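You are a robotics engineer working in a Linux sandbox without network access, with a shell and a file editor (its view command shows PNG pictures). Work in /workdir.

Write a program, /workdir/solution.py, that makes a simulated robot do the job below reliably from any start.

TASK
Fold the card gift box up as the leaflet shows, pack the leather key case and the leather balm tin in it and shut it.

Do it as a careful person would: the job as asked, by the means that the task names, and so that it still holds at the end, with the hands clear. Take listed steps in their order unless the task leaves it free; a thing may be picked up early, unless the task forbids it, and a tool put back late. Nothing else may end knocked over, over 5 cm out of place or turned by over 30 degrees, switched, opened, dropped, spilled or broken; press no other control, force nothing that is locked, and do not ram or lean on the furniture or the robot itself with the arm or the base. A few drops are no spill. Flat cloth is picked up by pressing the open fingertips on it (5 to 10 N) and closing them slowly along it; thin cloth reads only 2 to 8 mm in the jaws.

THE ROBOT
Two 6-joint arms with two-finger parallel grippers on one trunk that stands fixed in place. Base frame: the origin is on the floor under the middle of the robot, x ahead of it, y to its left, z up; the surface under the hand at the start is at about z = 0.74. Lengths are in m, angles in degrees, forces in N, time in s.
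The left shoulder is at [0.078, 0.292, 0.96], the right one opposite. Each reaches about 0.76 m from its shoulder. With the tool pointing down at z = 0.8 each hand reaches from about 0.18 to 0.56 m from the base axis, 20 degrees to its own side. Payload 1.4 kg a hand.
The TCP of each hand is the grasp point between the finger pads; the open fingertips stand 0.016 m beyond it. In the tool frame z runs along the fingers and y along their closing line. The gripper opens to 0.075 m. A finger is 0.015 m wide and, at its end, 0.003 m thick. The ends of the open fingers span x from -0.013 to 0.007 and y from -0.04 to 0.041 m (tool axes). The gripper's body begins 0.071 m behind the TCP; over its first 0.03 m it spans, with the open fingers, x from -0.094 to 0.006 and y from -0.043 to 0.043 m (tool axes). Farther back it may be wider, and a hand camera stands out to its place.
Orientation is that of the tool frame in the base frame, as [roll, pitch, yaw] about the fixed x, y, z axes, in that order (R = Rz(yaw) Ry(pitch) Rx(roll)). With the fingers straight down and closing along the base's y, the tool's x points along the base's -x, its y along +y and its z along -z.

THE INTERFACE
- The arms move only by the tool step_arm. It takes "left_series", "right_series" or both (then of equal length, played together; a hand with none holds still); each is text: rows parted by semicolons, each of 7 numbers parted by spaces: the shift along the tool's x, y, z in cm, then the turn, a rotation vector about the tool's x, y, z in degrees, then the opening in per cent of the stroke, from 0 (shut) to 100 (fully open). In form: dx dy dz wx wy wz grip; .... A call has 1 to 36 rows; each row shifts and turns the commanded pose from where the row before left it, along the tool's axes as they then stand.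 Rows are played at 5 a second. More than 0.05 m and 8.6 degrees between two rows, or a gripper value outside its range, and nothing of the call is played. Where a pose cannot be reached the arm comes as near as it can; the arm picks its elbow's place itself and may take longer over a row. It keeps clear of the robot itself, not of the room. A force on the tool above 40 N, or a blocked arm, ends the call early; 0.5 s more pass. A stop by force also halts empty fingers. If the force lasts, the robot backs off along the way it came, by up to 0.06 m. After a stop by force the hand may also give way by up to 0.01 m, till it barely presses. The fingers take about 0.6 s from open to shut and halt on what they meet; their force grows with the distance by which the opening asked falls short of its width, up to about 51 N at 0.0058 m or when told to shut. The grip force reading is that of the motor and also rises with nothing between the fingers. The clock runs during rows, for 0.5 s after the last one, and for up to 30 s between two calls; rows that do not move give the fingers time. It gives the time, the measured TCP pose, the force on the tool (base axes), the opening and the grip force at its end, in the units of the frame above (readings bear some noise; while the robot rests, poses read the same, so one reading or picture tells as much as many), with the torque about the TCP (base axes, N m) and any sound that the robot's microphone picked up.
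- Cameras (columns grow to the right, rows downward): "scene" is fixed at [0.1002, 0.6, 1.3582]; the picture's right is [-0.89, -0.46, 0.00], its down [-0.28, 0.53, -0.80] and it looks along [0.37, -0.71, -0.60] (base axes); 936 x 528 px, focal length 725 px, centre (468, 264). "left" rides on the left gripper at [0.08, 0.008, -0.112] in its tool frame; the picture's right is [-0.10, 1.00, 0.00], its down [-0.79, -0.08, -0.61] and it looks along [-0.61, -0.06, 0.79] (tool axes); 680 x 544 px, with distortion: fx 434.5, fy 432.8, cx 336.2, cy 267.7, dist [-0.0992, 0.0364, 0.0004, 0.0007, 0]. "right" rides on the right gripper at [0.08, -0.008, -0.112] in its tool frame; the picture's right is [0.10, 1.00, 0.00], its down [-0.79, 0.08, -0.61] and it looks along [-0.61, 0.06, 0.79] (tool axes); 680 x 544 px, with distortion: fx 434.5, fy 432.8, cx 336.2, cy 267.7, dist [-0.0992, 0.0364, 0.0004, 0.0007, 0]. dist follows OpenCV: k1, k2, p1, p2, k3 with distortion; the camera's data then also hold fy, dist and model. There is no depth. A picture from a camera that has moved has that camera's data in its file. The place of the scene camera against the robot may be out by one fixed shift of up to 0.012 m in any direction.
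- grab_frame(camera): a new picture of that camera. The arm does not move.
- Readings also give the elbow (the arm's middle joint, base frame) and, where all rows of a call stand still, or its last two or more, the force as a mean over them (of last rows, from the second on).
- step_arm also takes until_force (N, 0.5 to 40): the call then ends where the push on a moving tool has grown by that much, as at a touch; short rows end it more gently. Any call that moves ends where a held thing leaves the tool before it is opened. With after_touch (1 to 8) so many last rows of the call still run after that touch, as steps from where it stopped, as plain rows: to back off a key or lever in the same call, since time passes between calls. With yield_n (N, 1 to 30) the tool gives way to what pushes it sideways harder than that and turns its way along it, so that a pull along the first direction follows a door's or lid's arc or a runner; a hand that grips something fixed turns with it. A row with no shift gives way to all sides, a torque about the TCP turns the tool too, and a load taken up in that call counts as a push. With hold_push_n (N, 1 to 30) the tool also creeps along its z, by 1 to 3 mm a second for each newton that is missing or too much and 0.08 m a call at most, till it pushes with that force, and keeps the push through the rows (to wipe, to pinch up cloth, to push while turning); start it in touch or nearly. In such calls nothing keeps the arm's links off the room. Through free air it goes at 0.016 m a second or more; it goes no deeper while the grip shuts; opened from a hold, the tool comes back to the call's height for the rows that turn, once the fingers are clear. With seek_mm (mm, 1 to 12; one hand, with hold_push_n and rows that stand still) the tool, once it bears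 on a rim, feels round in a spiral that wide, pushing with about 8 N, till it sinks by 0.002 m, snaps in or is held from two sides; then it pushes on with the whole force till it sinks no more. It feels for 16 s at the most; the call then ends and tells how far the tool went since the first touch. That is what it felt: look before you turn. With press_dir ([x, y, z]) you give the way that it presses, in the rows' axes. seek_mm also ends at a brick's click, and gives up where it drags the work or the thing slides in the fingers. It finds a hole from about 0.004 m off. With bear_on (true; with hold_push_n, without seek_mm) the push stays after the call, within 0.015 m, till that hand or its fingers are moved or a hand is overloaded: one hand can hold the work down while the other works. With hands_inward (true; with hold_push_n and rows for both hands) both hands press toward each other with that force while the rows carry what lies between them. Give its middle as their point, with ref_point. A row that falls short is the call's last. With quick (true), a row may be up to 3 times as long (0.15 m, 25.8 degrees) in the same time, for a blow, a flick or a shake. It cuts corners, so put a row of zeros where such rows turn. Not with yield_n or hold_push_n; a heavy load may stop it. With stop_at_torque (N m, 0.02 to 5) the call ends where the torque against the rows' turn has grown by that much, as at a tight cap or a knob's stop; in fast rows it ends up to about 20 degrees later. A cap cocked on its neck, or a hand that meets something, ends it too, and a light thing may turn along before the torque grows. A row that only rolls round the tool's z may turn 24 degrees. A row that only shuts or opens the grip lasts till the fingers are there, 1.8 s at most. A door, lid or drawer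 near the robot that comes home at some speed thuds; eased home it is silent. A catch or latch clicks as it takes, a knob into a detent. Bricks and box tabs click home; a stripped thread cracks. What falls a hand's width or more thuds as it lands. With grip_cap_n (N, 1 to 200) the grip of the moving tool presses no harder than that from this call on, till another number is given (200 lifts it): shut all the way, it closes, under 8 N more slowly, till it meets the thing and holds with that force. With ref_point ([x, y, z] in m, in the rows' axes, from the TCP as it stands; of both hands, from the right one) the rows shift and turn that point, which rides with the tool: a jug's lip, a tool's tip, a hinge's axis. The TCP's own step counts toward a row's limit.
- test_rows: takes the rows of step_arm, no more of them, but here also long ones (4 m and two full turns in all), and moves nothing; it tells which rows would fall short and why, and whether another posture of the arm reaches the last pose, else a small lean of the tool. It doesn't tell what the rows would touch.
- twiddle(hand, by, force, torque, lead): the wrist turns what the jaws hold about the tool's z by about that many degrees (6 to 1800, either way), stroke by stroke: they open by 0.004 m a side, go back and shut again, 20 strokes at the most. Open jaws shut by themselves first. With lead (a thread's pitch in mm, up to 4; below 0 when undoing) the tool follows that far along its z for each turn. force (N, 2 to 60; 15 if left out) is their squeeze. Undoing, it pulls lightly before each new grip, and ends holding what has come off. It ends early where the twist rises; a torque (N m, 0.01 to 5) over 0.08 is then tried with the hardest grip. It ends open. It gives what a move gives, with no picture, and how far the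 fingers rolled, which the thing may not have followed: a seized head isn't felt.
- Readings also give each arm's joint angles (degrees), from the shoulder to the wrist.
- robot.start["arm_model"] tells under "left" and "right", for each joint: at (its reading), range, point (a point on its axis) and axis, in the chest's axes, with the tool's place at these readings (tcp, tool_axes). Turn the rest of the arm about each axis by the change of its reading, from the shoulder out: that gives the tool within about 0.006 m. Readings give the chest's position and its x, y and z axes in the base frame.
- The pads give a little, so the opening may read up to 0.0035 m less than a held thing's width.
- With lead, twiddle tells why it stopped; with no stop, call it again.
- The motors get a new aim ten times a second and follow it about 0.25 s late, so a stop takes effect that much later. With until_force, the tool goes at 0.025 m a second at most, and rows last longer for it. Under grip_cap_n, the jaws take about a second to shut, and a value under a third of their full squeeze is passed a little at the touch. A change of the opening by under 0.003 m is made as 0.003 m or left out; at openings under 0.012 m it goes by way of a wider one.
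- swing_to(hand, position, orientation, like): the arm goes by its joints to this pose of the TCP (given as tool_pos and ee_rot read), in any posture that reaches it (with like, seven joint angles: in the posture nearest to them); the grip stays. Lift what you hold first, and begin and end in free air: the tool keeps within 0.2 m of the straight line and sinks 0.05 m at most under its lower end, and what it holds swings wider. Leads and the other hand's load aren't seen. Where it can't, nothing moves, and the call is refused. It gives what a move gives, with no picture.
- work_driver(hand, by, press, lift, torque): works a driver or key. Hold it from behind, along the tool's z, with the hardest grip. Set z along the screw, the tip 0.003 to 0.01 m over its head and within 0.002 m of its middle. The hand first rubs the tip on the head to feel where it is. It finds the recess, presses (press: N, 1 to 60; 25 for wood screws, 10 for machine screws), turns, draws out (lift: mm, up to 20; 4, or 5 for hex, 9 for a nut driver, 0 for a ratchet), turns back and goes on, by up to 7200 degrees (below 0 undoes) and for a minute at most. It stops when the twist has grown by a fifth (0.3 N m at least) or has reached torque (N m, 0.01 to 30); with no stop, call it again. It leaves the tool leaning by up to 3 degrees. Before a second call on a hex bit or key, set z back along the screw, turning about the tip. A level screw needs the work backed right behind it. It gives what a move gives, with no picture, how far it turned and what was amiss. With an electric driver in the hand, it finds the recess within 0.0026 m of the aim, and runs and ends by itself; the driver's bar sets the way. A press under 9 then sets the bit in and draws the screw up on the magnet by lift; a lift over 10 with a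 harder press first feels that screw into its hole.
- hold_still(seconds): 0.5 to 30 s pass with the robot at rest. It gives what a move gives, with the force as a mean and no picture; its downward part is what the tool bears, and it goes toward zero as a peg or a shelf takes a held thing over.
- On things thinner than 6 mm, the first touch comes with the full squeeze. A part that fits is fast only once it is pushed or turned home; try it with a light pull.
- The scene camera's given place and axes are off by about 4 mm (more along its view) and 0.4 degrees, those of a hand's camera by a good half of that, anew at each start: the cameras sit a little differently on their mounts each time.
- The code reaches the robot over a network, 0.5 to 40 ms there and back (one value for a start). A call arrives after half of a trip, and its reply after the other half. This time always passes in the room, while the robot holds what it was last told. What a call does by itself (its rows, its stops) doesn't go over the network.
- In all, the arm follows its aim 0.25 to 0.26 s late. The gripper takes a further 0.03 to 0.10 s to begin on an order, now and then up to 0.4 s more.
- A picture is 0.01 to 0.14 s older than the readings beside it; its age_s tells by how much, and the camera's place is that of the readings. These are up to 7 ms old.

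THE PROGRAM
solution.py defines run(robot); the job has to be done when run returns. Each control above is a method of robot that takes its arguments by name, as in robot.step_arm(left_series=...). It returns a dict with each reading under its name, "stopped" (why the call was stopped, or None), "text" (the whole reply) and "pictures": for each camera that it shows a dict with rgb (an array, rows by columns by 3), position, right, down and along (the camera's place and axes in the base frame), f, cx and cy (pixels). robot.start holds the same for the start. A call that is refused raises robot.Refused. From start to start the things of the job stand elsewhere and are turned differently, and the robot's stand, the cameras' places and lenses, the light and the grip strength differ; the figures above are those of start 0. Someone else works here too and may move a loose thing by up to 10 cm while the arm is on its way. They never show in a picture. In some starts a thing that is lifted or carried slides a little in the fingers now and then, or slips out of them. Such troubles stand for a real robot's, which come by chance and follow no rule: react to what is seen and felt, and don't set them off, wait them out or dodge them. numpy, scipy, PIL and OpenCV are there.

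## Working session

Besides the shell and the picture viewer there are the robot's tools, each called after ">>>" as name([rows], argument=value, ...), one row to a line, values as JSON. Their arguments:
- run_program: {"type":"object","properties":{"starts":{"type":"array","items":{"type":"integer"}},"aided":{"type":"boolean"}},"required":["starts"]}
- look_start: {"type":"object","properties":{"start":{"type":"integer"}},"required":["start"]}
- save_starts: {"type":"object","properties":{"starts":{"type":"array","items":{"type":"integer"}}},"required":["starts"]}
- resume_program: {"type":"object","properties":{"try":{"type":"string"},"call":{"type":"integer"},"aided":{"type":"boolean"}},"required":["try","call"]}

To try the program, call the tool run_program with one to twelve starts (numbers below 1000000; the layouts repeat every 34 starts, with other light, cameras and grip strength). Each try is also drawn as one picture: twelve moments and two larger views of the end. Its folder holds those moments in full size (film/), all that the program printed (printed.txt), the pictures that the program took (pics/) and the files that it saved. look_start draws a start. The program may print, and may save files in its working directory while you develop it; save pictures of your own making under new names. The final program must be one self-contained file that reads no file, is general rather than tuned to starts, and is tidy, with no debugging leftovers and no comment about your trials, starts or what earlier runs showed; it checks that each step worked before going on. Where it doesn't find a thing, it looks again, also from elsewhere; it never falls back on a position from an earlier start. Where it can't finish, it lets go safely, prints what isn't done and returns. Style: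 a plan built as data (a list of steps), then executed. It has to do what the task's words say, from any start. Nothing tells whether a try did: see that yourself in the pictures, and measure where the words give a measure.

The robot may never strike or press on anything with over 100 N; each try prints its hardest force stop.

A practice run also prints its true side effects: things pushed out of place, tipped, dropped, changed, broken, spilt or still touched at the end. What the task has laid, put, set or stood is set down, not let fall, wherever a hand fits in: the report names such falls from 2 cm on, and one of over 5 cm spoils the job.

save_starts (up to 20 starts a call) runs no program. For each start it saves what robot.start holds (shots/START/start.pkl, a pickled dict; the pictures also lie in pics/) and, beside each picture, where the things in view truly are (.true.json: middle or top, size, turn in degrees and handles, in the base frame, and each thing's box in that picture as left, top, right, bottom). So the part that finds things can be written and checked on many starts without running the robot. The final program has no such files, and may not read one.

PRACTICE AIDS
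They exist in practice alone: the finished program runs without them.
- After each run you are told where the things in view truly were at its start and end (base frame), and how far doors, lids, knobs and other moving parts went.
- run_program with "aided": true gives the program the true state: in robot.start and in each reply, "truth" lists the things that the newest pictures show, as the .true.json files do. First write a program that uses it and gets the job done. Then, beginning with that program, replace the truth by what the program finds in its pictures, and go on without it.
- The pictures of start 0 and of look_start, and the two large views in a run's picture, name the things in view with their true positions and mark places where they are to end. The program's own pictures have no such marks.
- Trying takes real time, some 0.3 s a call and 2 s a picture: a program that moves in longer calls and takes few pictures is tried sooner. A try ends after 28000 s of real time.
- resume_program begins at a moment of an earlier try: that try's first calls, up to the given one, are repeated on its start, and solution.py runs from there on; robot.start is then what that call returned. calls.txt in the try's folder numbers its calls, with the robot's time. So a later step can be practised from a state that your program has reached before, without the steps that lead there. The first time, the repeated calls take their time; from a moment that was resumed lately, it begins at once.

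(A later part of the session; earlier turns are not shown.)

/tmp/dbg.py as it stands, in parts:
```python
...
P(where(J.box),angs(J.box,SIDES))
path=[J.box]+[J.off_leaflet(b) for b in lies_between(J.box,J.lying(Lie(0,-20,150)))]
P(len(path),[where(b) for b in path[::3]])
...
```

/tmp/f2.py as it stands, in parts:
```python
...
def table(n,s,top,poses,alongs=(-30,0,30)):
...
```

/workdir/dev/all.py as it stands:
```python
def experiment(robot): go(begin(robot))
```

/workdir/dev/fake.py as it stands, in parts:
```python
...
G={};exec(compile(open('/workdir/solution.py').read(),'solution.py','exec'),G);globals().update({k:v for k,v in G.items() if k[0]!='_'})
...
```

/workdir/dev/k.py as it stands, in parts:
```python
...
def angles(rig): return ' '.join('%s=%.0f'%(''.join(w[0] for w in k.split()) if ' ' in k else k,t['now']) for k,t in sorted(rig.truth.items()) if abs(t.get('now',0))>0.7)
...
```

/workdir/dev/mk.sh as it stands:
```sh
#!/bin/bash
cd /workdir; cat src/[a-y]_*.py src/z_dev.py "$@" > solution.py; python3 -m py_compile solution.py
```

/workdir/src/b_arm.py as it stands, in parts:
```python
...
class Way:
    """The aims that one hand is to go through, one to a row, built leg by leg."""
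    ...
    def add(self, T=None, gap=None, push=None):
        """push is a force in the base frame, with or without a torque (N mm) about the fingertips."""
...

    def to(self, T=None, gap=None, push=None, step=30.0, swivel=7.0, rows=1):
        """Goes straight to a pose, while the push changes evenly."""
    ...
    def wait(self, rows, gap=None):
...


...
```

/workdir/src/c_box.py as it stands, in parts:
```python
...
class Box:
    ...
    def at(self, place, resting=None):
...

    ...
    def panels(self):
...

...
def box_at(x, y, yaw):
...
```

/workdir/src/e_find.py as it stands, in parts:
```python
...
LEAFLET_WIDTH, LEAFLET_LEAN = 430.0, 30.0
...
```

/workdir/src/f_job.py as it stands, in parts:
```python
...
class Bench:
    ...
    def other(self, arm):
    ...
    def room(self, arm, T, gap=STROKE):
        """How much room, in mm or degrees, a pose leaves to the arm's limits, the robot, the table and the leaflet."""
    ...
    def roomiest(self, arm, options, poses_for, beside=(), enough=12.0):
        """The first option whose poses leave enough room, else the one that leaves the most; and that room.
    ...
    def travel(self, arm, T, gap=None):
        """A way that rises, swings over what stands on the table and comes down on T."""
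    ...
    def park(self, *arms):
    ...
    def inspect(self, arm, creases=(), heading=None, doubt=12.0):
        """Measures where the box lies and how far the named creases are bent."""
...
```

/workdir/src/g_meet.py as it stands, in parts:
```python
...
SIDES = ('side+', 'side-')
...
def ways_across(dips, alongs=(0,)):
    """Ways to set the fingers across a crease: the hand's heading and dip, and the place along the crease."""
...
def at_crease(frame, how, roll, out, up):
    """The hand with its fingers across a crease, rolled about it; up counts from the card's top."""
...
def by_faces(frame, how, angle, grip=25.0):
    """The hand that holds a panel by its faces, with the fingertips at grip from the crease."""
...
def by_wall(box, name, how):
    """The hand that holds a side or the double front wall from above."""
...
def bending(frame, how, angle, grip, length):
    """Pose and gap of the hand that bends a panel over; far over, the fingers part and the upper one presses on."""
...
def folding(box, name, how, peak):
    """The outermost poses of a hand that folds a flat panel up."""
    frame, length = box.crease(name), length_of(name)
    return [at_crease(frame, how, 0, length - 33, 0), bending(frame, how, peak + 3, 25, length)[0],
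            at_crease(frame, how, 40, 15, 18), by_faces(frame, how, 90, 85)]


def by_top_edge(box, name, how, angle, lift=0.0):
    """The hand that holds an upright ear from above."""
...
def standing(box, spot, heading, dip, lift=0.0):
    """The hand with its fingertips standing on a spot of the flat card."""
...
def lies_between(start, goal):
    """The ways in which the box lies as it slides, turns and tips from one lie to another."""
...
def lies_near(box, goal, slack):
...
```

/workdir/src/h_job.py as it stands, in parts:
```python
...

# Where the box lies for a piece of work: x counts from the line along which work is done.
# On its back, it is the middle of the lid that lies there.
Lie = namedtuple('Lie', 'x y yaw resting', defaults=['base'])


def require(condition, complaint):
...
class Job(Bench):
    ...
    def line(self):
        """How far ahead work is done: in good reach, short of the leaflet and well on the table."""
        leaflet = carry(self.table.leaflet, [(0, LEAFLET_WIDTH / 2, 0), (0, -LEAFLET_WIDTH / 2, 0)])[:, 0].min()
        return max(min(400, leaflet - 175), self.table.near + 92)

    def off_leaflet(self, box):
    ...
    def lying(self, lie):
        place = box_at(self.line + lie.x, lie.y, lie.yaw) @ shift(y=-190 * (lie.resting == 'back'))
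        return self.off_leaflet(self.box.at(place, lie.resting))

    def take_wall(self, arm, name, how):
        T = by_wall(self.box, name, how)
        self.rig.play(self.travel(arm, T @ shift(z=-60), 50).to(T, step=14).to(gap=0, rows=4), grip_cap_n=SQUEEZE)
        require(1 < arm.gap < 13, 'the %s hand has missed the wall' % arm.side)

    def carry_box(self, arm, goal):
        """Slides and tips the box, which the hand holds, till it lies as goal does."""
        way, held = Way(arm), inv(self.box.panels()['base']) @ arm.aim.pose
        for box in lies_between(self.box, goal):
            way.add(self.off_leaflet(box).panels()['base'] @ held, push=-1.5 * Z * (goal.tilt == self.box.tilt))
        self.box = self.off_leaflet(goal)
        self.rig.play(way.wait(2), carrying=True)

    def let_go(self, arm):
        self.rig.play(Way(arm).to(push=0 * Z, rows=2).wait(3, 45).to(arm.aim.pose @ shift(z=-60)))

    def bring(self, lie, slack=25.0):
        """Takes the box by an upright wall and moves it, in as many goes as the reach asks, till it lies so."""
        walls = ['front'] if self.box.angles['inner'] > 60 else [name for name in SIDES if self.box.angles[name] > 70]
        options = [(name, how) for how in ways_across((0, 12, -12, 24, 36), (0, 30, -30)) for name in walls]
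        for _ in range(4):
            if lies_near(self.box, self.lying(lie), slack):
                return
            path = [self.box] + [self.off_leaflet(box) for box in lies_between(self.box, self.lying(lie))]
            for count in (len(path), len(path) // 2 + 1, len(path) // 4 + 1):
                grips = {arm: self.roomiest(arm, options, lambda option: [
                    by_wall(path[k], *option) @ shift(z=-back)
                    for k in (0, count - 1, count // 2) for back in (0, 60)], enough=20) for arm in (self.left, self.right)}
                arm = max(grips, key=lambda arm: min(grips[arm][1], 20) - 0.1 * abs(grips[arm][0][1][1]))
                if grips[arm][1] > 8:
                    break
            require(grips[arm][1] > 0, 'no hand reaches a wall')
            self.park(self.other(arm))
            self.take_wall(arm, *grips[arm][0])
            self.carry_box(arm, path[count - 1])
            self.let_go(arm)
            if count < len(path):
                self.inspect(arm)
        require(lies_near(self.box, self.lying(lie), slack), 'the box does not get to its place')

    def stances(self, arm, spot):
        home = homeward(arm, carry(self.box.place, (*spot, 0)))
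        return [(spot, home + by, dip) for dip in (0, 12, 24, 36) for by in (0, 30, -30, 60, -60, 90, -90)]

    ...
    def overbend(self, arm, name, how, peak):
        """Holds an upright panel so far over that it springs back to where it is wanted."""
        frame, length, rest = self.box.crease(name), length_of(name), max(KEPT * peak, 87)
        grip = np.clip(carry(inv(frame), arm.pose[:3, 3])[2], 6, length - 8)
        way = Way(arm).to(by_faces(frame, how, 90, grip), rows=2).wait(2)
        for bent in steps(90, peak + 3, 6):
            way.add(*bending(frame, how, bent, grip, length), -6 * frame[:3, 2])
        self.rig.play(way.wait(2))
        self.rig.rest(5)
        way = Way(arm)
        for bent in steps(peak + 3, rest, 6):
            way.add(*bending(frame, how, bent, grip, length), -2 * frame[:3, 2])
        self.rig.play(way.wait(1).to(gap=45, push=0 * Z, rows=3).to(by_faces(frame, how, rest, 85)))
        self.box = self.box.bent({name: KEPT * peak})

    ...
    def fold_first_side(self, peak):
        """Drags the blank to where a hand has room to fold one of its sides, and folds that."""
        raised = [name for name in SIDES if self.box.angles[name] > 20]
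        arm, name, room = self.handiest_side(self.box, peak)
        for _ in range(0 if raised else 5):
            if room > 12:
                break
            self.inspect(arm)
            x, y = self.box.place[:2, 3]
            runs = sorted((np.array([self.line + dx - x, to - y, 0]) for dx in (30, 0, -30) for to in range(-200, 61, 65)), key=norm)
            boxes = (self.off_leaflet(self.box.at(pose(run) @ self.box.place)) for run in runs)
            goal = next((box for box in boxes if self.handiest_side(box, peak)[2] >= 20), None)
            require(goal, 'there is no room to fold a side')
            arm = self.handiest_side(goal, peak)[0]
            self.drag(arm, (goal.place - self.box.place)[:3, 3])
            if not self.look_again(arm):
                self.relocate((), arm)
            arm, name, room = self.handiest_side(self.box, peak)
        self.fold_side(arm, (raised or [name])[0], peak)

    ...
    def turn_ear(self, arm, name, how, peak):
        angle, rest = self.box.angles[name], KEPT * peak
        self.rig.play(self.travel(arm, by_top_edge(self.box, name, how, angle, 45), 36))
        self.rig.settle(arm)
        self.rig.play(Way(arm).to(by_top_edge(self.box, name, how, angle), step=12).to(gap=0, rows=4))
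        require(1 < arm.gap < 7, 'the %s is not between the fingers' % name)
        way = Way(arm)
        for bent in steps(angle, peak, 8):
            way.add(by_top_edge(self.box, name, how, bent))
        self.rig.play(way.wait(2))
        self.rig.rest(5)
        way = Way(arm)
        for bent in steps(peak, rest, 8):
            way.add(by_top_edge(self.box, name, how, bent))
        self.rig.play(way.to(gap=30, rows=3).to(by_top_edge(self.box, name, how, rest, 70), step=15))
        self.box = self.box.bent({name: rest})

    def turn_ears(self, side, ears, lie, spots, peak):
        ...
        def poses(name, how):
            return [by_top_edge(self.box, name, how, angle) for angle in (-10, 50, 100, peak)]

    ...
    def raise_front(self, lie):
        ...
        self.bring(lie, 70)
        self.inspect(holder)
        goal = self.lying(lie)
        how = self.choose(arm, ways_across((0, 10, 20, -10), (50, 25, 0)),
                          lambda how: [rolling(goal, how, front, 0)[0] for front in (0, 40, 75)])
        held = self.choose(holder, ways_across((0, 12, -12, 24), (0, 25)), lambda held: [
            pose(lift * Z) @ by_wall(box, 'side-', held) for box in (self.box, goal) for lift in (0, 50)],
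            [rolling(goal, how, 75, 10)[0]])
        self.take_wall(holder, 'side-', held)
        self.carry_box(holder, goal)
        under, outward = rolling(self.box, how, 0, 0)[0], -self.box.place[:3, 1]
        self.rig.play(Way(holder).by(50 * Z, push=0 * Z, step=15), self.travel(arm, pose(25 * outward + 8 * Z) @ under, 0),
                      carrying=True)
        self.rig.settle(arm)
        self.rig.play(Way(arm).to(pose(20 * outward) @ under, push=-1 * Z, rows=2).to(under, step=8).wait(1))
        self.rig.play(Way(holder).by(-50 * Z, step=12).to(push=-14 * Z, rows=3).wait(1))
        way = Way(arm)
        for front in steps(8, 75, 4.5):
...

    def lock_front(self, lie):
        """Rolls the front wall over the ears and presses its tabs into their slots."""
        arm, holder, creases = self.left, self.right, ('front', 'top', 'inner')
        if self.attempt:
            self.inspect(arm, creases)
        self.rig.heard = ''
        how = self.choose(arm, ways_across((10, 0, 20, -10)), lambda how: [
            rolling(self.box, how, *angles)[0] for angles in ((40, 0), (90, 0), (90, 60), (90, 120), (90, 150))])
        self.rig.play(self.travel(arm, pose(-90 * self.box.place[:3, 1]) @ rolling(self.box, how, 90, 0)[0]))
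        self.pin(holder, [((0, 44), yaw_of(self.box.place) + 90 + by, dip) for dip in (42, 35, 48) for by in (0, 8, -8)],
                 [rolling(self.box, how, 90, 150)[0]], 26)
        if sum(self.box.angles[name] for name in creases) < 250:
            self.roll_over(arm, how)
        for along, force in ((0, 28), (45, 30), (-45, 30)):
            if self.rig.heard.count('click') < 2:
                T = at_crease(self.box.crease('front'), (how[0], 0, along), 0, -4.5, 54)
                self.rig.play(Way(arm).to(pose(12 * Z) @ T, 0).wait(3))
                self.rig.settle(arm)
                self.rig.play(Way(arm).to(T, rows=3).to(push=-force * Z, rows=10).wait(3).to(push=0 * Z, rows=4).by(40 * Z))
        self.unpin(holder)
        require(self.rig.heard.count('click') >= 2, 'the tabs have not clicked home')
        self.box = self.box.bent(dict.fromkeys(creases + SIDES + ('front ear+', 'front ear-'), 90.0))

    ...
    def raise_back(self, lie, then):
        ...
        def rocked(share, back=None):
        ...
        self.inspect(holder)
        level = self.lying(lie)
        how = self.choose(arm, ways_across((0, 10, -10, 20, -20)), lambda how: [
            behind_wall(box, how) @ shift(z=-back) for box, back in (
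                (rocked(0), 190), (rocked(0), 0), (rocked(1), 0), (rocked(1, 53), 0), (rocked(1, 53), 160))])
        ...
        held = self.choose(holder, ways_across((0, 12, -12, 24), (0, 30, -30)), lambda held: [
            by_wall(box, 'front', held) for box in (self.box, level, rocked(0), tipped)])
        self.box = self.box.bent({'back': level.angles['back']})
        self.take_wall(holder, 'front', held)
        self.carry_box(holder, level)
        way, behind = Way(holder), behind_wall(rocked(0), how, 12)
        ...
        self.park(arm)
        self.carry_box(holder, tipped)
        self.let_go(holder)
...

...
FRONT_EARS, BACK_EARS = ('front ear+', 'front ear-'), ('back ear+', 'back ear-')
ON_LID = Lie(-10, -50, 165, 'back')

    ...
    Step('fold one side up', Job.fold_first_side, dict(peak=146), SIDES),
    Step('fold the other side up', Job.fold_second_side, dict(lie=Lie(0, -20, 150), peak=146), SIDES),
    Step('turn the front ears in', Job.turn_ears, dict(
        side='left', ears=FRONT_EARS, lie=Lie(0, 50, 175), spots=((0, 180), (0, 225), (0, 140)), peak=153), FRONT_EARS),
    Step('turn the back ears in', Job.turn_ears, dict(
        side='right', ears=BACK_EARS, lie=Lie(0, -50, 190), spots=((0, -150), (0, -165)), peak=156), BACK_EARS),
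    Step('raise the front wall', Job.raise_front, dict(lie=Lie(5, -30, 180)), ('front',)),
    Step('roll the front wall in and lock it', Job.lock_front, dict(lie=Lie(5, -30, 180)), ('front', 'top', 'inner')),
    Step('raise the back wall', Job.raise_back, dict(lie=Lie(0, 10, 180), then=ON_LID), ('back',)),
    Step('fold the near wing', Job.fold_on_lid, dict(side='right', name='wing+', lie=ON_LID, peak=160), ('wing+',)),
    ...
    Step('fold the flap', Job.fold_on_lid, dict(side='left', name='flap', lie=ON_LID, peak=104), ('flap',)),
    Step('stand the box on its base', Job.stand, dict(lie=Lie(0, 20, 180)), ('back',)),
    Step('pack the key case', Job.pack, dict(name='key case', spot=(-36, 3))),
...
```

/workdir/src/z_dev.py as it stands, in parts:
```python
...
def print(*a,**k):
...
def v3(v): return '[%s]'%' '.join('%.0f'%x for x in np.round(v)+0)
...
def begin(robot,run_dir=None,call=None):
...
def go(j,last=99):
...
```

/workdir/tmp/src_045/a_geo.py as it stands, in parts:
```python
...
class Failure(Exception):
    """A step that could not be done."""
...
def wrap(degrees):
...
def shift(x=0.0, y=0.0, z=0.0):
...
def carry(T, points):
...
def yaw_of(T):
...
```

```bash
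cd /workdir; python3 - <<'E'
p='src/g_meet.py';s=open(p).read()
s=s.replace("""    return [at_crease(frame, how, 0, length - 33, 0), bending(frame, how, peak + 3, 25, length)[0],
            at_crease(frame, how, 40, 15, 18), by_faces(frame, how, 90, 85)]""",
"""    return [at_crease(frame, how, -2.3, length - 26, 25), bending(frame, how, peak + 3, 25, length)[0],
            at_crease(frame, how, 40, 15, 18), by_faces(frame, how, 87, length + 15)]""")
open(p,'w').write(s)
p='src/h_job.py';s=open(p).read()
s=s.replace("to(by_faces(frame, how, rest, 85)))","to(by_faces(frame, how, rest, length + 15)))")
s=s.replace("""# Where the box lies for a piece of work: x counts from the line along which work is done.
# On its back, it is the middle of the lid that lies there.
Lie = namedtuple('Lie', 'x y yaw resting', defaults=['base'])
""","""# Where the middle of the panel that the box rests on lies for a piece of work.
# x counts from the line along which work is done; inside is the least that it keeps from the table's edge.
Lie = namedtuple('Lie', 'x y yaw inside resting', defaults=['base'])
CLEAR = 45.0            # how far a hand draws back to be clear of a wall
""")
s=s.replace('''        """How far ahead work is done: in good reach, short of the leaflet and well on the table."""
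        leaflet = carry(self.table.leaflet, [(0, LEAFLET_WIDTH / 2, 0), (0, -LEAFLET_WIDTH / 2, 0)])[:, 0].min()
        return max(min(400, leaflet - 175), self.table.near + 92)
''','''        """How far ahead work is done: in good reach and short of the leaflet."""
        leaflet = carry(self.table.leaflet, [(0, LEAFLET_WIDTH / 2, 0), (0, -LEAFLET_WIDTH / 2, 0)])[:, 0].min()
        return min(400, leaflet - 175)
''')
s=s.replace("place = box_at(self.line + lie.x, lie.y, lie.yaw) @","x = max(self.line + lie.x, self.table.near + lie.inside)\n        place = box_at(x, lie.y, lie.yaw) @")
s=s.replace("self.travel(arm, T @ shift(z=-60), 50).to(T, step=14)","self.travel(arm, T @ shift(z=-CLEAR), 50).to(T, step=14)")
s=s.replace("wait(3, 45).to(arm.aim.pose @ shift(z=-60)))","wait(3, 45).to(arm.aim.pose @ shift(z=-CLEAR)))")
a=s.index("    def bring(self");b=s.index("    def stances(")
s=s[:a]+'''    def stretch(self, arm, grip, path):
        """Up to which lie of a path the hand can take the box, if it holds a wall so."""
        last = 0
        for k, box in enumerate(path):
            T = by_wall(box, *grip)
            clear = self.room(arm, T @ shift(z=-CLEAR)) > 4
            if self.room(arm, T) < 8 or not (clear or k):
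                break
            last = k if clear else last
        return last

    def bring(self, lie, slack=25.0):
        """Takes the box by an upright wall and moves it, in as many goes as the reach asks, till it lies so."""
        walls = ['front'] if self.box.angles['inner'] > 60 else [name for name in SIDES if self.box.angles[name] > 70]
        options = [(arm, (name, how)) for how in ways_across((0, 12, -12, 24, 36), (0, 35, -35))
                   for name in walls for arm in (self.left, self.right)]
        for _ in range(6):
            if lies_near(self.box, self.lying(lie), slack):
                return
            path = [self.box] + [self.off_leaflet(box) for box in lies_between(self.box, self.lying(lie))]
            last = 0
            for option in options:
                if last < len(path) - 1 and self.stretch(*option, path) > last:
                    (arm, grip), last = option, self.stretch(*option, path)
            require(last, 'no hand reaches a wall')
            self.park(self.other(arm))
            self.take_wall(arm, *grip)
            self.carry_box(arm, path[last])
            self.let_go(arm)
            if last < len(path) - 1:
                self.inspect(arm)
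        raise Failure('the box does not get to its place')

'''+s[b:]
s=s.replace("runs = sorted((np.array([self.line + dx - x, to - y, 0]) for dx in (30, 0, -30) for to in range(-200, 61, 65)), key=norm)",
"line = max(self.line, self.table.near + 92)\n            runs = sorted((np.array([line + dx - x, to - y, 0]) for dx in (30, 0, -30) for to in range(-200, 61, 65)), key=norm)")
s=s.replace("return [by_top_edge(self.box, name, how, angle) for angle in (-10, 50, 100, peak)]","return [by_top_edge(self.box, name, how, *at) for at in ((-10, CLEAR), (50, 0), (92, CLEAR), (peak, 0))]")
s=s.replace("by_top_edge(self.box, name, how, angle, 45), 36)","by_top_edge(self.box, name, how, angle, CLEAR), 36)")
s=s.replace("by_top_edge(self.box, name, how, rest, 70), step=15)","by_top_edge(self.box, name, how, rest, CLEAR), step=15)")
s=s.replace("by_wall(box, 'front', held) for box in (self.box, level, rocked(0), tipped)])","by_wall(box, 'front', held) @ shift(z=-back)\n            for box, back in ((self.box, CLEAR), (level, 0), (rocked(0), 0), (tipped, 0), (tipped, CLEAR))])")
s=s.replace("def lock_front(self, lie):","def lock_front(self):")
s=s.replace("Job.lock_front, dict(lie=Lie(5, -30, 180)),","Job.lock_front, {},")
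s=s.replace("ON_LID = Lie(-10, -50, 165, 'back')","ON_LID = Lie(-10, -50, 165, 88, 'back')")
s=s.replace("Lie(0, -20, 150)","Lie(0, -20, 150, 90)").replace("Lie(0, 50, 175)","Lie(0, 50, 175, 50)").replace("Lie(0, -50, 190)","Lie(0, -50, 190, 50)").replace("Lie(5, -30, 180)","Lie(5, -30, 180, 60)").replace("Lie(0, 10, 180)","Lie(0, 10, 180, 60)").replace("Lie(0, 20, 180)","Lie(0, 20, 180, 80)")
open(p,'w').write(s)
E
dev/mk.sh dev/all.py
cat > dev/dry.sh <<'E'
#!/bin/bash
cd /workdir; L=${@:-$(seq 0 33)}; echo $L | tr ' ' '\n' | xargs -P2 -I{} sh -c 'python3 dev/fake.py {} > /tmp/fake_{}.txt 2>&1'
for i in $L; do grep -v 'settle:' /tmp/fake_$i.txt | tail -n +2 | sed -E "s/!! [0-9]+ /!! /; s/, [0-9]+, [0-9]+\)/)/g; s/^ +//; s/$/ @$i/"; done | python3 -c "
import sys,collections,re
D=collections.OrderedDict()
for l in sys.stdin:
    t,n=l.strip().rsplit('@',1);m=re.search(r'\((-?\d+)(?=\)|, .(left|right))|room (-?\d+)',t);v=m and(m[1] or m[3])
    k=t if not m else t[:m.start()]+t[m.end():];D.setdefault(k,[]).append(n+(':'+v if v else ''))
for k,v in D.items(): print(k[:130],' '.join(v[:12]),'...%d'%len(v) if len(v)>12 else '')"
E
chmod +x dev/dry.sh; time dev/dry.sh
```

```text
[roll the front wall in and lock it] chose pin:2 R ((0, 44))   0:3 1:3 2:3 3:3 4:3 5:3 6:3 7:3 8:3 9:3 10:3 11:3 ...32
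[shut the box] !! shut:33<carry_out  )  0:-1 1:-1 2:-1 3:-1 4:-1 5:-1 6:-1 7:-2 8:-1 9:-1 10:-1 11:-1 ...32
[roll the front wall in and lock it] !! roll_over:15<lock_front  )  7:-1 23:-1 
[pack the key case] !! hover:7<find , 'left')  24:-1 31:-1 33:-1 
[fold the other side up] PRINT Trying to fold the other side up: no hand reaches a wall  26 
[fold the other side up] GAVE UP fold the other side up  26 
[turn the front ears in] chose turn_ears:8 L ) room 2  27:0 
[turn the back ears in] chose turn_ears:8 R ) room -10  27:0 
[turn the back ears in] PRINT Trying to turn the back ears in: the right hand cannot reach there  27 
[turn the back ears in] GAVE UP turn the back ears in  27 
real	2m28.023s
user	4m48.262s
sys	0m1.336s
```

```bash
cd /workdir; cat > /tmp/dbg2.py <<'E'
import sys
sys.argv=['x',sys.argv[1]]
exec(open('/workdir/dev/fake.py').read().split("L=open('log.txt')")[0])
J=G['JOB'];P=__builtins__.print
for arm,ears,peak,spots,Y,YAW in((J.left,FRONT_EARS,153,((0, 180), (0, 225), (0, 140)),(50,80,110),(165,175,190)),(J.right,BACK_EARS,156,((0,-150),(0,-165)),(-50,-80,-110),(170,180,190,200))):
 for x in(400,434,450):
  for y in Y:
   out=[]
   for yaw in YAW:
    b=J.box.at(box_at(x,y,yaw));r=[J.roomiest(arm,ways_across((0,10,-10,20,-20,30)),lambda how:[by_top_edge(b,n,how,*at) for at in((-10,45),(50,0),(92,45),(peak,0))],enough=30)[1] for n in ears]
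    J.box=b;h=J.other(arm);r.append(J.roomiest(h,[s for sp in spots for s in J.stances(h,sp)],lambda s:[standing(b,*s)@shift(z=-k) for k in(0,75)],enough=30)[1])
    out.append('%d:%s'%(yaw,v3(r)))
   P(arm.side,x,y,*out)
E
python3 /tmp/dbg2.py 27; python3 dev/fake.py 26 v | tail -8; sed -i 's/Lie(0,-20,150)/Lie(0,-20,150,90)/; s/(0,60)/(0,45)/' /tmp/dbg.py; python3 /tmp/dbg.py 26
```

```text
left 400 50 165:[34 18 75] 175:[28 35 69] 190:[-14 44 55]
left 400 80 165:[46 27 71] 175:[30 36 64] 190:[-5 48 49]
left 400 110 165:[58 34 66] 175:[30 41 59] 190:[8 51 42]
left 434 50 165:[37 -20 67] 175:[20 2 59] 190:[-11 41 41]
left 434 80 165:[48 -11 63] 175:[32 16 54] 190:[-3 33 33]
left 434 110 165:[59 -1 57] 175:[32 21 48] 190:[9 37 37]
left 450 50 165:[39 -35 63] 175:[21 -14 54] 190:[-10 30 32]
left 450 80 165:[49 -25 58] 175:[33 -7 48] 190:[-3 35 37]
left 450 110 165:[60 -16 52] 175:[33 -1 41] 190:[9 36 42]
right 400 -50 170:[-14 42 51] 180:[11 35 60] 190:[32 27 67] 200:[47 4 72]
right 400 -80 170:[-5 48 44] 180:[27 40 54] 190:[32 32 61] 200:[59 22 66]
right 400 -110 170:[8 51 35] 180:[39 44 47] 190:[45 37 55] 200:[71 30 60]
right 434 -50 170:[-11 37 36] 180:[14 25 49] 190:[34 -10 57] 200:[50 -28 63]
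right 434 -80 170:[-3 33 30] 180:[24 27 41] 190:[34 -2 51] 200:[61 -17 58]
right 434 -110 170:[9 37 30] 180:[30 30 31] 190:[46 11 43] 200:[72 -7 50]
right 450 -50 170:[-10 26 30] 180:[11 -1 42] 190:[36 -25 52] 200:[52 -42 59]
right 450 -80 170:[-3 35 32] 180:[18 10 33] 190:[36 -17 45] 200:[62 -31 53]
right 450 -110 170:[9 36 36] 180:[31 18 37] 190:[47 -10 36] 200:[72 -21 45]
   chose put_aside:21 L ((208, 30, 0), 0) room 20
STEP fold one side up call 18 t=48 01:07:37
   chose grip:2 R (180, 0, 0) room 20
   chose grip:2 R (180, 0, 0) room 20
STEP fold the other side up call 37 t=92 01:07:38
PRINT Trying to fold the other side up: no hand reaches a wall
GAVE UP fold the other side up

474 -191 3 s+=87 s-=0
31 ['474 -191 3', '480 -181 17', '485 -168 32', '489 -152 47', '490 -134 62', '489 -114 76', '484 -94 91', '476 -73 106', '464 -53 121', '450 -36 135', '434 -20 150']
left (0, 0, 0) [[-148, -156], [-119, -127], [-87, -94], [-56, -59]]
left (180, 0, 0) [[-213, -220], [-196, -203], [-172, -179], [-142, -148]]
left (0, 12, 0) [[-187, -201], [-165, -180], [-138, -154], [-106, -122]]
left (180, 12, 0) [[-174, -175], [-150, -150], [-122, -120], [-89, -87]]
left (0, 24, 0) [[-226, -246], [-211, -232], [-188, -211], [-158, -182]]
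left (180, 24, 0) [[-135, -130], [-104, -96], [-70, -60], [-35, -24]]
left (0, 36, 0) [[-265, -290], [-254, -282], [-235, -264], [-207, -237]]
left (180, 36, 0) [[-97, -86], [-58, -43], [-20, -1], [35, 77]]
right (0, 0, 0) [[-9, -19], [-11, -21], [-9, -19], [-2, -12]]
right (180, 0, 0) [[11, -5], [-13, -23], [-28, -38], [-37, -47]]
right (0, 12, 0) [[1, -8], [-12, -22], [-19, -31], [-22, -36]]
right (180, 12, 0) [[-2, -14], [-11, -21], [-16, -24], [-16, -22]]
right (0, 24, 0) [[15, -2], [-15, -27], [-33, -48], [-45, -63]]
right (180, 24, 0) [[-14, -28], [-12, -24], [-6, -14], [8, -1]]
right (0, 36, 0) [[21, 1], [-23, -37], [-51, -68], [-71, -92]]
right (180, 36, 0) [[-29, -46], [-18, -30], [0, -9], [42, 34]]
```

```bash
cd /workdir; python3 - <<'E'
p='src/h_job.py';s=open(p).read()
s=s.replace("""            path = [self.box] + [self.off_leaflet(box) for box in lies_between(self.box, self.lying(lie))]
            last = 0
""","""            path, last = self.path_to(lie), 0
""")
s=s.replace("""    def stretch(self""",'''    def path_to(self, lie):
        """The lies on the way to one; before a wide turn the box is drawn into good reach."""
        stops = [self.box, self.lying(lie)]
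        if abs(wrap(lie.yaw - yaw_of(self.box.place))) > 60:
            stops.insert(1, self.lying(lie._replace(yaw=yaw_of(self.box.place), inside=55)))
        return [self.box] + [self.off_leaflet(box) for leg in zip(stops, stops[1:]) for box in lies_between(*leg)]

    def stretch(self''')
s=s.replace('''    def carry_box(self, arm, goal):
        """Slides and tips the box, which the hand holds, till it lies as goal does."""
        way, held = Way(arm), inv(self.box.panels()['base']) @ arm.aim.pose
        for box in lies_between(self.box, goal):
            way.add(self.off_leaflet(box).panels()['base'] @ held, push=-1.5 * Z * (goal.tilt == self.box.tilt))
        self.box = self.off_leaflet(goal)
''','''    def carry_box(self, arm, path):
        """Slides and tips the box, which the hand holds, through the lies of a path."""
        way, held = Way(arm), inv(self.box.panels()['base']) @ arm.aim.pose
        level = abs(path[-1].panels()['base'][2, 2] - self.box.panels()['base'][2, 2]) < 0.01
        for box in path[1:]:
            way.add(box.panels()['base'] @ held, push=-1.5 * Z * level)
        self.box = path[-1]
''')
s=s.replace("self.carry_box(arm, path[last])","self.carry_box(arm, path[:last + 1])")
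s=s.replace("""        self.take_wall(holder, 'side-', held)
        self.carry_box(holder, goal)""","""        self.take_wall(holder, 'side-', held)
        self.carry_box(holder, self.path_to(lie))""")
s=s.replace("self.carry_box(holder, level)","self.carry_box(holder, self.path_to(lie))").replace("self.carry_box(holder, tipped)","self.carry_box(holder, self.path_to(then))")
s=s.replace("Lie(0, 50, 175, 50)","Lie(0, 75, 177, 50)").replace("Lie(0, -50, 190, 50)","Lie(0, -75, 183, 50)")
s=s.replace("""            if last < len(path) - 1:
                self.inspect(arm)
        raise""","""            if last < len(path) - 1:
                self.inspect(arm)
        raise""")
open(p,'w').write(s)
E
dev/mk.sh dev/all.py; time dev/dry.sh 9 23 26 27 10 24
```

```text
[roll the front wall in and lock it] chose pin:2 R ((0, 44))   9:3 23:3 26:3 27:3 10:3 24:3 
[shut the box] !! shut:33<carry_out  )  9:-1 23:-2 26:-1 10:-1 24:-1 
[roll the front wall in and lock it] !! roll_over:15<lock_front  )  23:-1 
[fold the near wing] chose grip:2 R ) room -10  27:180 
[fold the near wing] PRINT Trying to fold the near wing: the right hand cannot reach there  27 
[fold the near wing] GAVE UP fold the near wing  27 
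[pack the key case] !! hover:7<find , 'left')  24:-1 
real	0m27.897s
user	0m53.498s
sys	0m0.221s
```

```bash
cd /workdir; cat > /tmp/dbg2.py <<'E'
import sys
sys.argv=['x',sys.argv[1]]
exec(open('/workdir/dev/fake.py').read().split("L=open('log.txt')")[0])
J=G['JOB'];P=__builtins__.print
for x in(390,430,472):
  for y in (-50,-90,-130):
   out=[]
   for yaw in (150,165,180):
    b=J.box.at(box_at(x,y,yaw)@shift(y=-190),'back')
    r=[J.roomiest(a,ways_across((10,0,20,-10,30,-20),(0,) if n!='flap' else(0,25,-25)),lambda how:folding(b,n,how,pk),enough=30)[1] for a,n,pk in((J.right,'wing+',160),(J.right,'wing-',160),(J.left,'flap',104),(J.right,'flap',104))]
    r.append(J.roomiest(J.left,ways_across((0,12,-12,24),(0,30,-30)),lambda how:[by_wall(b,'front',how)@shift(z=-k) for k in(0,45)],enough=30)[1])
    out.append('%d:%s'%(yaw,v3(r)))
   P(x,y,*out)
E
python3 /tmp/dbg2.py 27
```

```text
390 -50 150:[20 22 35 16 64] 165:[17 22 41 45 32] 180:[6 20 49 35 37]
390 -90 150:[20 22 49 32 42] 165:[17 22 40 44 62] 180:[6 22 32 49 19]
390 -130 150:[20 22 41 34 31] 165:[17 22 29 40 41] 180:[4 22 -4 52 0]
430 -50 150:[17 20 33 6 57] 165:[13 17 49 41 34] 180:[-7 17 39 49 37]
430 -90 150:[17 20 49 23 48] 165:[13 20 32 36 62] 180:[-6 17 -2 39 18]
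430 -130 150:[17 22 41 41 78] 165:[13 20 -1 33 38] 180:[-6 22 -18 52 -2]
472 -50 150:[13 17 49 -4 60] 165:[-10 13 41 32 78] 180:[-27 -2 20 43 33]
472 -90 150:[13 17 41 11 75] 165:[-8 13 24 45 57] 180:[-28 -2 -6 34 15]
472 -130 150:[13 20 22 32 78] 165:[-6 17 -20 45 42] 180:[-28 7 -36 45 -9]
```

```bash
cd /workdir; sed -i "s/ON_LID = Lie(-10, -50, 165, 88, 'back')/ON_LID = Lie(-10, -60, 155, 85, 'back')/" src/h_job.py; dev/mk.sh dev/all.py; dev/dry.sh 9 23 27 0; cat > dev/all.py <<'E'
def experiment(robot):
    global ATTEMPTS
    ATTEMPTS=2
    go(begin(robot))
E
dev/mk.sh dev/all.py
```

```text
[roll the front wall in and lock it] chose pin:2 R ((0, 44))   9:3 23:3 27:3 0:3 
[shut the box] !! shut:33<carry_out  )  9:-1 23:-2 0:-1 
[roll the front wall in and lock it] !! roll_over:15<lock_front  )  23:-1 
```

>>> run_program(starts=[9,24,26,0], aided=true)

```text
start 9: the program ran to its end; ended at 542 s after 215 calls; force stops 0; side effects: none; picture: runs/046_start9/film.png
truly, at the start (base frame, m): card gift box middle [0.448, -0.058, 0.741], turned 148.0 degrees; leather key case middle [0.567, 0.209, 0.75], turned -21.0 degrees; card gift box inside top [0.447, -0.059, 0.743], turned 148.0 degrees; leather balm tin middle [0.443, 0.249, 0.75], turned -82.0 degrees; card gift box lid flap middle [0.311, -0.28, 0.741], turned to 0.0 degrees (shut 90.0, open 0.0); card gift box left lid wing middle [0.438, -0.266, 0.741], turned to 0.0 degrees (shut 90.0, open 0.0); card gift box lid middle [0.354, -0.21, 0.741], turned to -0.0 degrees (shut 90.0, open 0.0); card gift box right lid wing middle [0.267, -0.16, 0.741], turned to 0.0 degrees (shut 90.0, open 0.0); card gift box back wall middle [0.4, -0.136, 0.741], turned to -0.0 degrees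 (shut 90.0, open 0.0); card gift box left back ear middle [0.495, -0.195, 0.741], turned to 0.0 degrees (shut 90.0, open 0.0); card gift box right back ear middle [0.305, -0.077, 0.741], turned to 0.0 degrees (shut 90.0, open 0.0)
truly, at the end (base frame, m): card gift box middle [0.41, -0.029, 0.741], turned 179.0 degrees; leather key case middle [0.458, 0.365, 0.75], turned 4.0 degrees; card gift box inside top [0.41, -0.031, 0.743], turned 179.0 degrees; leather balm tin middle [0.353, 0.366, 0.75], turned -82.0 degrees; card gift box lid flap middle [0.407, -0.291, 0.742], turned to 0.1 degrees (shut 90.0, open 0.0); card gift box right lid wing middle [0.307, -0.21, 0.742], turned to 0.2 degrees (shut 90.0, open 0.0); card gift box lid middle [0.408, -0.208, 0.742], turned to -0.0 degrees (shut 90.0, open 0.0); card gift box right back ear middle [0.347, -0.091, 0.771], turned to 91.1 degrees (shut 90.0, open 0.0); card gift box left lid wing middle [0.509, -0.213, 0.742], turned to 0.3 degrees (shut 90.0, open 0.0); card gift box back wall middle [0.409, -0.121, 0.742], turned to 0.0 degrees (shut 90.0, open 0.0); card gift box wall top middle [0.412, 0.069, 0.786], turned to 26.6 degrees (shut 90.0, open 0.0)
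truly, parts that move: card gift box lid flap turns from 90 (shut) to 0 (open) degrees: 0 at the start, 0 to 0.1 on the way, 0.1 at the end; card gift box left lid wing turns from 90 (shut) to 0 (open) degrees: 0 at the start, 0 to 0.3 on the way, 0.3 at the end; card gift box lid turns from 90 (shut) to 0 (open) degrees: -0 at the start, -0.3 to 1.6 on the way, -0 at the end; card gift box right lid wing turns from 90 (shut) to 0 (open) degrees: 0 at the start, 0 to 0.2 on the way, 0.2 at the end; card gift box back wall turns from 90 (shut) to 0 (open) degrees: -0 at the start, -2.3 to 1.3 on the way, 0 at the end; card gift box left back ear turns from 90 (shut) to 0 (open) degrees: 0 at the start, -10.4 to 149.4 on the way, 87.4 at the end; card gift box right back ear turns from 90 (shut) to 0 (open) degrees: 0 at the start, -9.6 to 155.7 on the way, 91.1 at the end; card gift box right front ear turns from 90 (shut) to 0 (open) degrees: -0 at the start, -10 to 152.6 on the way, 89.4 at the end
Trying to roll the front wall in and lock it: the robot stopped early (stopped in row 9 (left hand): the arm was blocked; the commanded pose is now the measured one)
Trying to roll the front wall in and lock it: the inner wall is not between the fingers

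start 24: the program ran to its end; ended at 204 s after 105 calls; force stops 1, the hardest at 40 N; side effects: none; picture: runs/046_start24/film.png
truly, at the start (base frame, m): card gift box middle [0.5, -0.179, 0.741], turned -156.0 degrees; leather key case middle [0.592, 0.123, 0.75], turned -72.0 degrees; card gift box inside top [0.501, -0.18, 0.743], turned -156.0 degrees; leather balm tin middle [0.492, 0.094, 0.75], turned -81.0 degrees; card gift box inner wall middle [0.438, -0.042, 0.741], turned to -0.0 degrees (shut 90.0, open 0.0); card gift box right lid wing middle [0.484, -0.386, 0.741], turned to 0.0 degrees (shut 90.0, open 0.0); card gift box wall top middle [0.45, -0.068, 0.741], turned to -0.0 degrees (shut 90.0, open 0.0); card gift box right back ear middle [0.436, -0.308, 0.741], turned to 0.0 degrees (shut 90.0, open 0.0); card gift box front wall middle [0.462, -0.095, 0.741], turned to -0.0 degrees (shut 90.0, open 0.0); card gift box left front ear middle [0.564, -0.048, 0.741], turned to -0.0 degrees (shut 90.0, open 0.0); card gift box right front ear middle [0.36, -0.141, 0.741], turned to -0.0 degrees (shut 90.0, open 0.0); card gift box lid flap middle [0.609, -0.417, 0.741], turned to 0.0 degrees (shut 90.0, open 0.0); card gift box right side middle [0.398, -0.225, 0.741], turned to -0.0 degrees (shut 90.0, open 0.0); card gift box lid middle [0.574, -0.342, 0.741], turned to -0.0 degrees (shut 90.0, open 0.0); card gift box back wall middle [0.538, -0.263, 0.741], turned to -0.0 degrees (shut 90.0, open 0.0); card gift box left side middle [0.602, -0.132, 0.741], turned to -0.0 degrees (shut 90.0, open 0.0)
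truly, at the end (base frame, m): card gift box middle [0.447, -0.189, 0.741], turned -153.0 degrees; leather key case middle [0.486, 0.375, 0.75], turned -173.0 degrees; card gift box inside top [0.448, -0.191, 0.743], turned -153.0 degrees; leather balm tin middle [0.382, 0.373, 0.75], turned -81.0 degrees; card gift box right back ear middle [0.389, -0.322, 0.742], turned to 0.2 degrees (shut 90.0, open 0.0); card gift box right lid wing middle [0.44, -0.398, 0.742], turned to 0.1 degrees (shut 90.0, open 0.0); card gift box right side middle [0.347, -0.24, 0.742], turned to 0.2 degrees (shut 90.0, open 0.0); card gift box right front ear middle [0.305, -0.158, 0.742], turned to 0.0 degrees (shut 90.0, open 0.0); card gift box back wall middle [0.489, -0.272, 0.742], turned to 0.1 degrees (shut 90.0, open 0.0); card gift box lid middle [0.529, -0.349, 0.742], turned to -0.1 degrees (shut 90.0, open 0.0); card gift box lid flap middle [0.566, -0.422, 0.741], turned to 0.0 degrees (shut 90.0, open 0.0); card gift box front wall middle [0.405, -0.107, 0.742], turned to 0.3 degrees (shut 90.0, open 0.0)
truly, parts that move: card gift box inner wall turns from 90 (shut) to 0 (open) degrees: -0 at the start, -0 to -0 on the way, -0 at the end; card gift box right lid wing turns from 90 (shut) to 0 (open) degrees: 0 at the start, 0 to 0.1 on the way, 0.1 at the end; card gift box wall top turns from 90 (shut) to 0 (open) degrees: -0 at the start, -0 to -0 on the way, 0 at the end; card gift box right back ear turns from 90 (shut) to 0 (open) degrees: 0 at the start, 0 to 0.2 on the way, 0.2 at the end; card gift box front wall turns from 90 (shut) to 0 (open) degrees: -0 at the start, -0 to 0.3 on the way, 0.3 at the end; card gift box left front ear turns from 90 (shut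) to 0 (open) degrees: -0 at the start, -0 to 0.2 on the way, 0.2 at the end; card gift box right front ear turns from 90 (shut) to 0 (open) degrees: -0 at the start, -0 to 0.2 on the way, 0 at the end; card gift box lid flap turns from 90 (shut) to 0 (open) degrees: 0 at the start, 0 to 0 on the way, 0 at the end
Trying to fold one side up: the robot stopped early (stopped in row 3 (right hand): the force on the tool passed its limit at 40 N (the readings are from after the stop); the commanded pose is now the measured one)
Trying to fold one side up: the robot stopped early (stopped in row 3 (right hand): the arm was blocked (hand on something outside); the commanded pose is now the measured one)

start 26: the program ran to its end; ended at 185 s after 97 calls; force stops 0; side effects: none; picture: runs/046_start26/film.png
truly, at the start (base frame, m): card gift box middle [0.467, -0.198, 0.741], turned -12.0 degrees; leather key case middle [0.637, 0.137, 0.75], turned -71.0 degrees; card gift box inside top [0.468, -0.196, 0.743], turned -12.0 degrees; leather balm tin middle [0.533, 0.134, 0.75], turned -120.0 degrees; card gift box left side middle [0.358, -0.174, 0.741], turned to -0.0 degrees (shut 90.0, open 0.0); card gift box left back ear middle [0.377, -0.085, 0.741], turned to 0.0 degrees (shut 90.0, open 0.0); card gift box left front ear middle [0.339, -0.265, 0.741], turned to -0.0 degrees (shut 90.0, open 0.0); card gift box back wall middle [0.487, -0.107, 0.741], turned to -0.0 degrees (shut 90.0, open 0.0); card gift box front wall middle [0.448, -0.288, 0.741], turned to -0.0 degrees (shut 90.0, open 0.0); card gift box wall top middle [0.442, -0.316, 0.741], turned to -0.0 degrees (shut 90.0, open 0.0); card gift box left lid wing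 middle [0.406, 0.002, 0.741], turned to 0.0 degrees (shut 90.0, open 0.0); card gift box inner wall middle [0.436, -0.344, 0.741], turned to -0.0 degrees (shut 90.0, open 0.0); card gift box lid middle [0.505, -0.022, 0.741], turned to -0.0 degrees (shut 90.0, open 0.0); card gift box right side middle [0.577, -0.221, 0.741], turned to -0.0 degrees (shut 90.0, open 0.0); card gift box right back ear middle [0.596, -0.131, 0.741], turned to 0.0 degrees (shut 90.0, open 0.0); card gift box right front ear middle [0.558, -0.311, 0.741], turned to -0.0 degrees (shut 90.0, open 0.0)
truly, at the end (base frame, m): card gift box middle [0.46, -0.197, 0.741], turned -12.0 degrees; leather key case middle [0.489, 0.366, 0.75], turned -4.0 degrees; card gift box inside top [0.46, -0.195, 0.743], turned -12.0 degrees; leather balm tin middle [0.385, 0.371, 0.75], turned -120.0 degrees; card gift box left front ear middle [0.331, -0.264, 0.742], turned to 0.1 degrees (shut 90.0, open 0.0); card gift box inner wall middle [0.429, -0.343, 0.742], turned to -0.0 degrees (shut 90.0, open 0.0); card gift box wall top middle [0.435, -0.315, 0.742], turned to -0.0 degrees (shut 90.0, open 0.0); card gift box front wall middle [0.441, -0.287, 0.742], turned to 0.2 degrees (shut 90.0, open 0.0); card gift box left side middle [0.35, -0.174, 0.742], turned to 0.1 degrees (shut 90.0, open 0.0); card gift box right front ear middle [0.548, -0.31, 0.752], turned to 0.0 degrees (shut 90.0, open 0.0)
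truly, parts that move: card gift box left side turns from 90 (shut) to 0 (open) degrees: -0 at the start, -0 to 0.1 on the way, 0.1 at the end; card gift box left back ear turns from 90 (shut) to 0 (open) degrees: 0 at the start, 0 to 0.2 on the way, 0.1 at the end; card gift box left front ear turns from 90 (shut) to 0 (open) degrees: -0 at the start, -0.1 to 0.1 on the way, 0.1 at the end; card gift box back wall turns from 90 (shut) to 0 (open) degrees: -0 at the start, -0.1 to 1.6 on the way, 0 at the end; card gift box front wall turns from 90 (shut) to 0 (open) degrees: -0 at the start, -0 to 0.2 on the way, 0.2 at the end; card gift box wall top turns from 90 (shut) to 0 (open) degrees: -0 at the start, -0 to -0 on the way, -0 at the end; card gift box left lid wing turns from 90 (shut) to 0 (open) degrees: 0 at the start, 0 to 0 on the way, 0 at the end; card gift box inner wall turns from 90 (shut) to 0 (open) degrees: -0 at the start, -0 to -0 on the way, -0 at the end
Trying to fold one side up: the robot stopped early (stopped in row 3 (right hand): the arm was blocked (hand on something outside); the commanded pose is now the measured one)
Trying to fold one side up: the robot stopped early (stopped in row 3 (right hand): the arm was blocked (hand on something outside); the commanded pose is now the measured one)

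start 0: the program ran to its end; ended at 530 s after 217 calls; force stops 0; side effects: none; picture: runs/046_start0/film.png
truly, at the start (base frame, m): card gift box middle [0.315, -0.047, 0.741], turned 164.0 degrees; leather key case middle [0.485, 0.186, 0.75], turned -106.0 degrees; card gift box inside top [0.315, -0.049, 0.743], turned 164.0 degrees; leather balm tin middle [0.388, 0.195, 0.75], turned -122.0 degrees; card gift box back wall middle [0.289, -0.136, 0.741], turned to -0.0 degrees (shut 90.0, open 0.0); card gift box left back ear middle [0.397, -0.167, 0.741], turned to 0.0 degrees (shut 90.0, open 0.0); card gift box lid middle [0.264, -0.219, 0.741], turned to -0.0 degrees (shut 90.0, open 0.0); card gift box left side middle [0.423, -0.079, 0.741], turned to -0.0 degrees (shut 90.0, open 0.0); card gift box right back ear middle [0.182, -0.104, 0.741], turned to 0.0 degrees (shut 90.0, open 0.0); card gift box right side middle [0.207, -0.015, 0.741], turned to -0.0 degrees (shut 90.0, open 0.0); card gift box left lid wing middle [0.36, -0.25, 0.741], turned to 0.0 degrees (shut 90.0, open 0.0); card gift box front wall middle [0.341, 0.041, 0.741], turned to -0.0 degrees (shut 90.0, open 0.0); card gift box right lid wing middle [0.167, -0.193, 0.741], turned to 0.0 degrees (shut 90.0, open 0.0); card gift box wall top middle [0.349, 0.069, 0.741], turned to -0.0 degrees (shut 90.0, open 0.0); card gift box left front ear middle [0.449, 0.01, 0.741], turned to -0.0 degrees (shut 90.0, open 0.0); card gift box lid flap middle [0.241, -0.298, 0.741], turned to 0.0 degrees (shut 90.0, open 0.0)
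truly, at the end (base frame, m): card gift box middle [0.399, -0.027, 0.741], turned -180.0 degrees; card gift box inside top [0.399, -0.028, 0.743], turned -180.0 degrees; card gift box lid flap middle [0.401, -0.288, 0.742], turned to 0.1 degrees (shut 90.0, open 0.0); card gift box right lid wing middle [0.3, -0.21, 0.742], turned to 0.2 degrees (shut 90.0, open 0.0); card gift box lid middle [0.4, -0.206, 0.742], turned to -0.1 degrees (shut 90.0, open 0.0); card gift box right back ear middle [0.337, -0.09, 0.771], turned to 90.7 degrees (shut 90.0, open 0.0); card gift box left lid wing middle [0.501, -0.208, 0.742], turned to 0.2 degrees (shut 90.0, open 0.0); card gift box back wall middle [0.4, -0.119, 0.742], turned to 0.1 degrees (shut 90.0, open 0.0)
truly, parts that move: card gift box back wall turns from 90 (shut) to 0 (open) degrees: -0 at the start, -2.7 to 0.9 on the way, 0.1 at the end; card gift box left back ear turns from 90 (shut) to 0 (open) degrees: 0 at the start, -9.8 to 152.3 on the way, 89.3 at the end; card gift box lid turns from 90 (shut) to 0 (open) degrees: -0 at the start, -0.3 to 2 on the way, -0.1 at the end; card gift box left side turns from 90 (shut) to 0 (open) degrees: -0 at the start, -0 to 139.5 on the way, 81.9 at the end; card gift box right back ear turns from 90 (shut) to 0 (open) degrees: 0 at the start, -9.6 to 155.1 on the way, 90.7 at the end; card gift box right side turns from 90 (shut) to 0 (open) degrees: -0 at the start, -0 to 138.5 on the way, 81.4 at the end; card gift box left lid wing turns from 90 (shut) to 0 (open) degrees: 0 at the start, 0 to 0.2 on the way, 0.2 at the end; card gift box front wall turns from 90 (shut) to 0 (open) degrees: -0 at the start, -2 to 92.6 on the way, 52.8 at the end
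Trying to roll the front wall in and lock it: the robot stopped early (stopped in row 9 (left hand): the arm was blocked; the commanded pose is now the measured one)
Trying to roll the front wall in and lock it: the inner wall is not between the fingers
```

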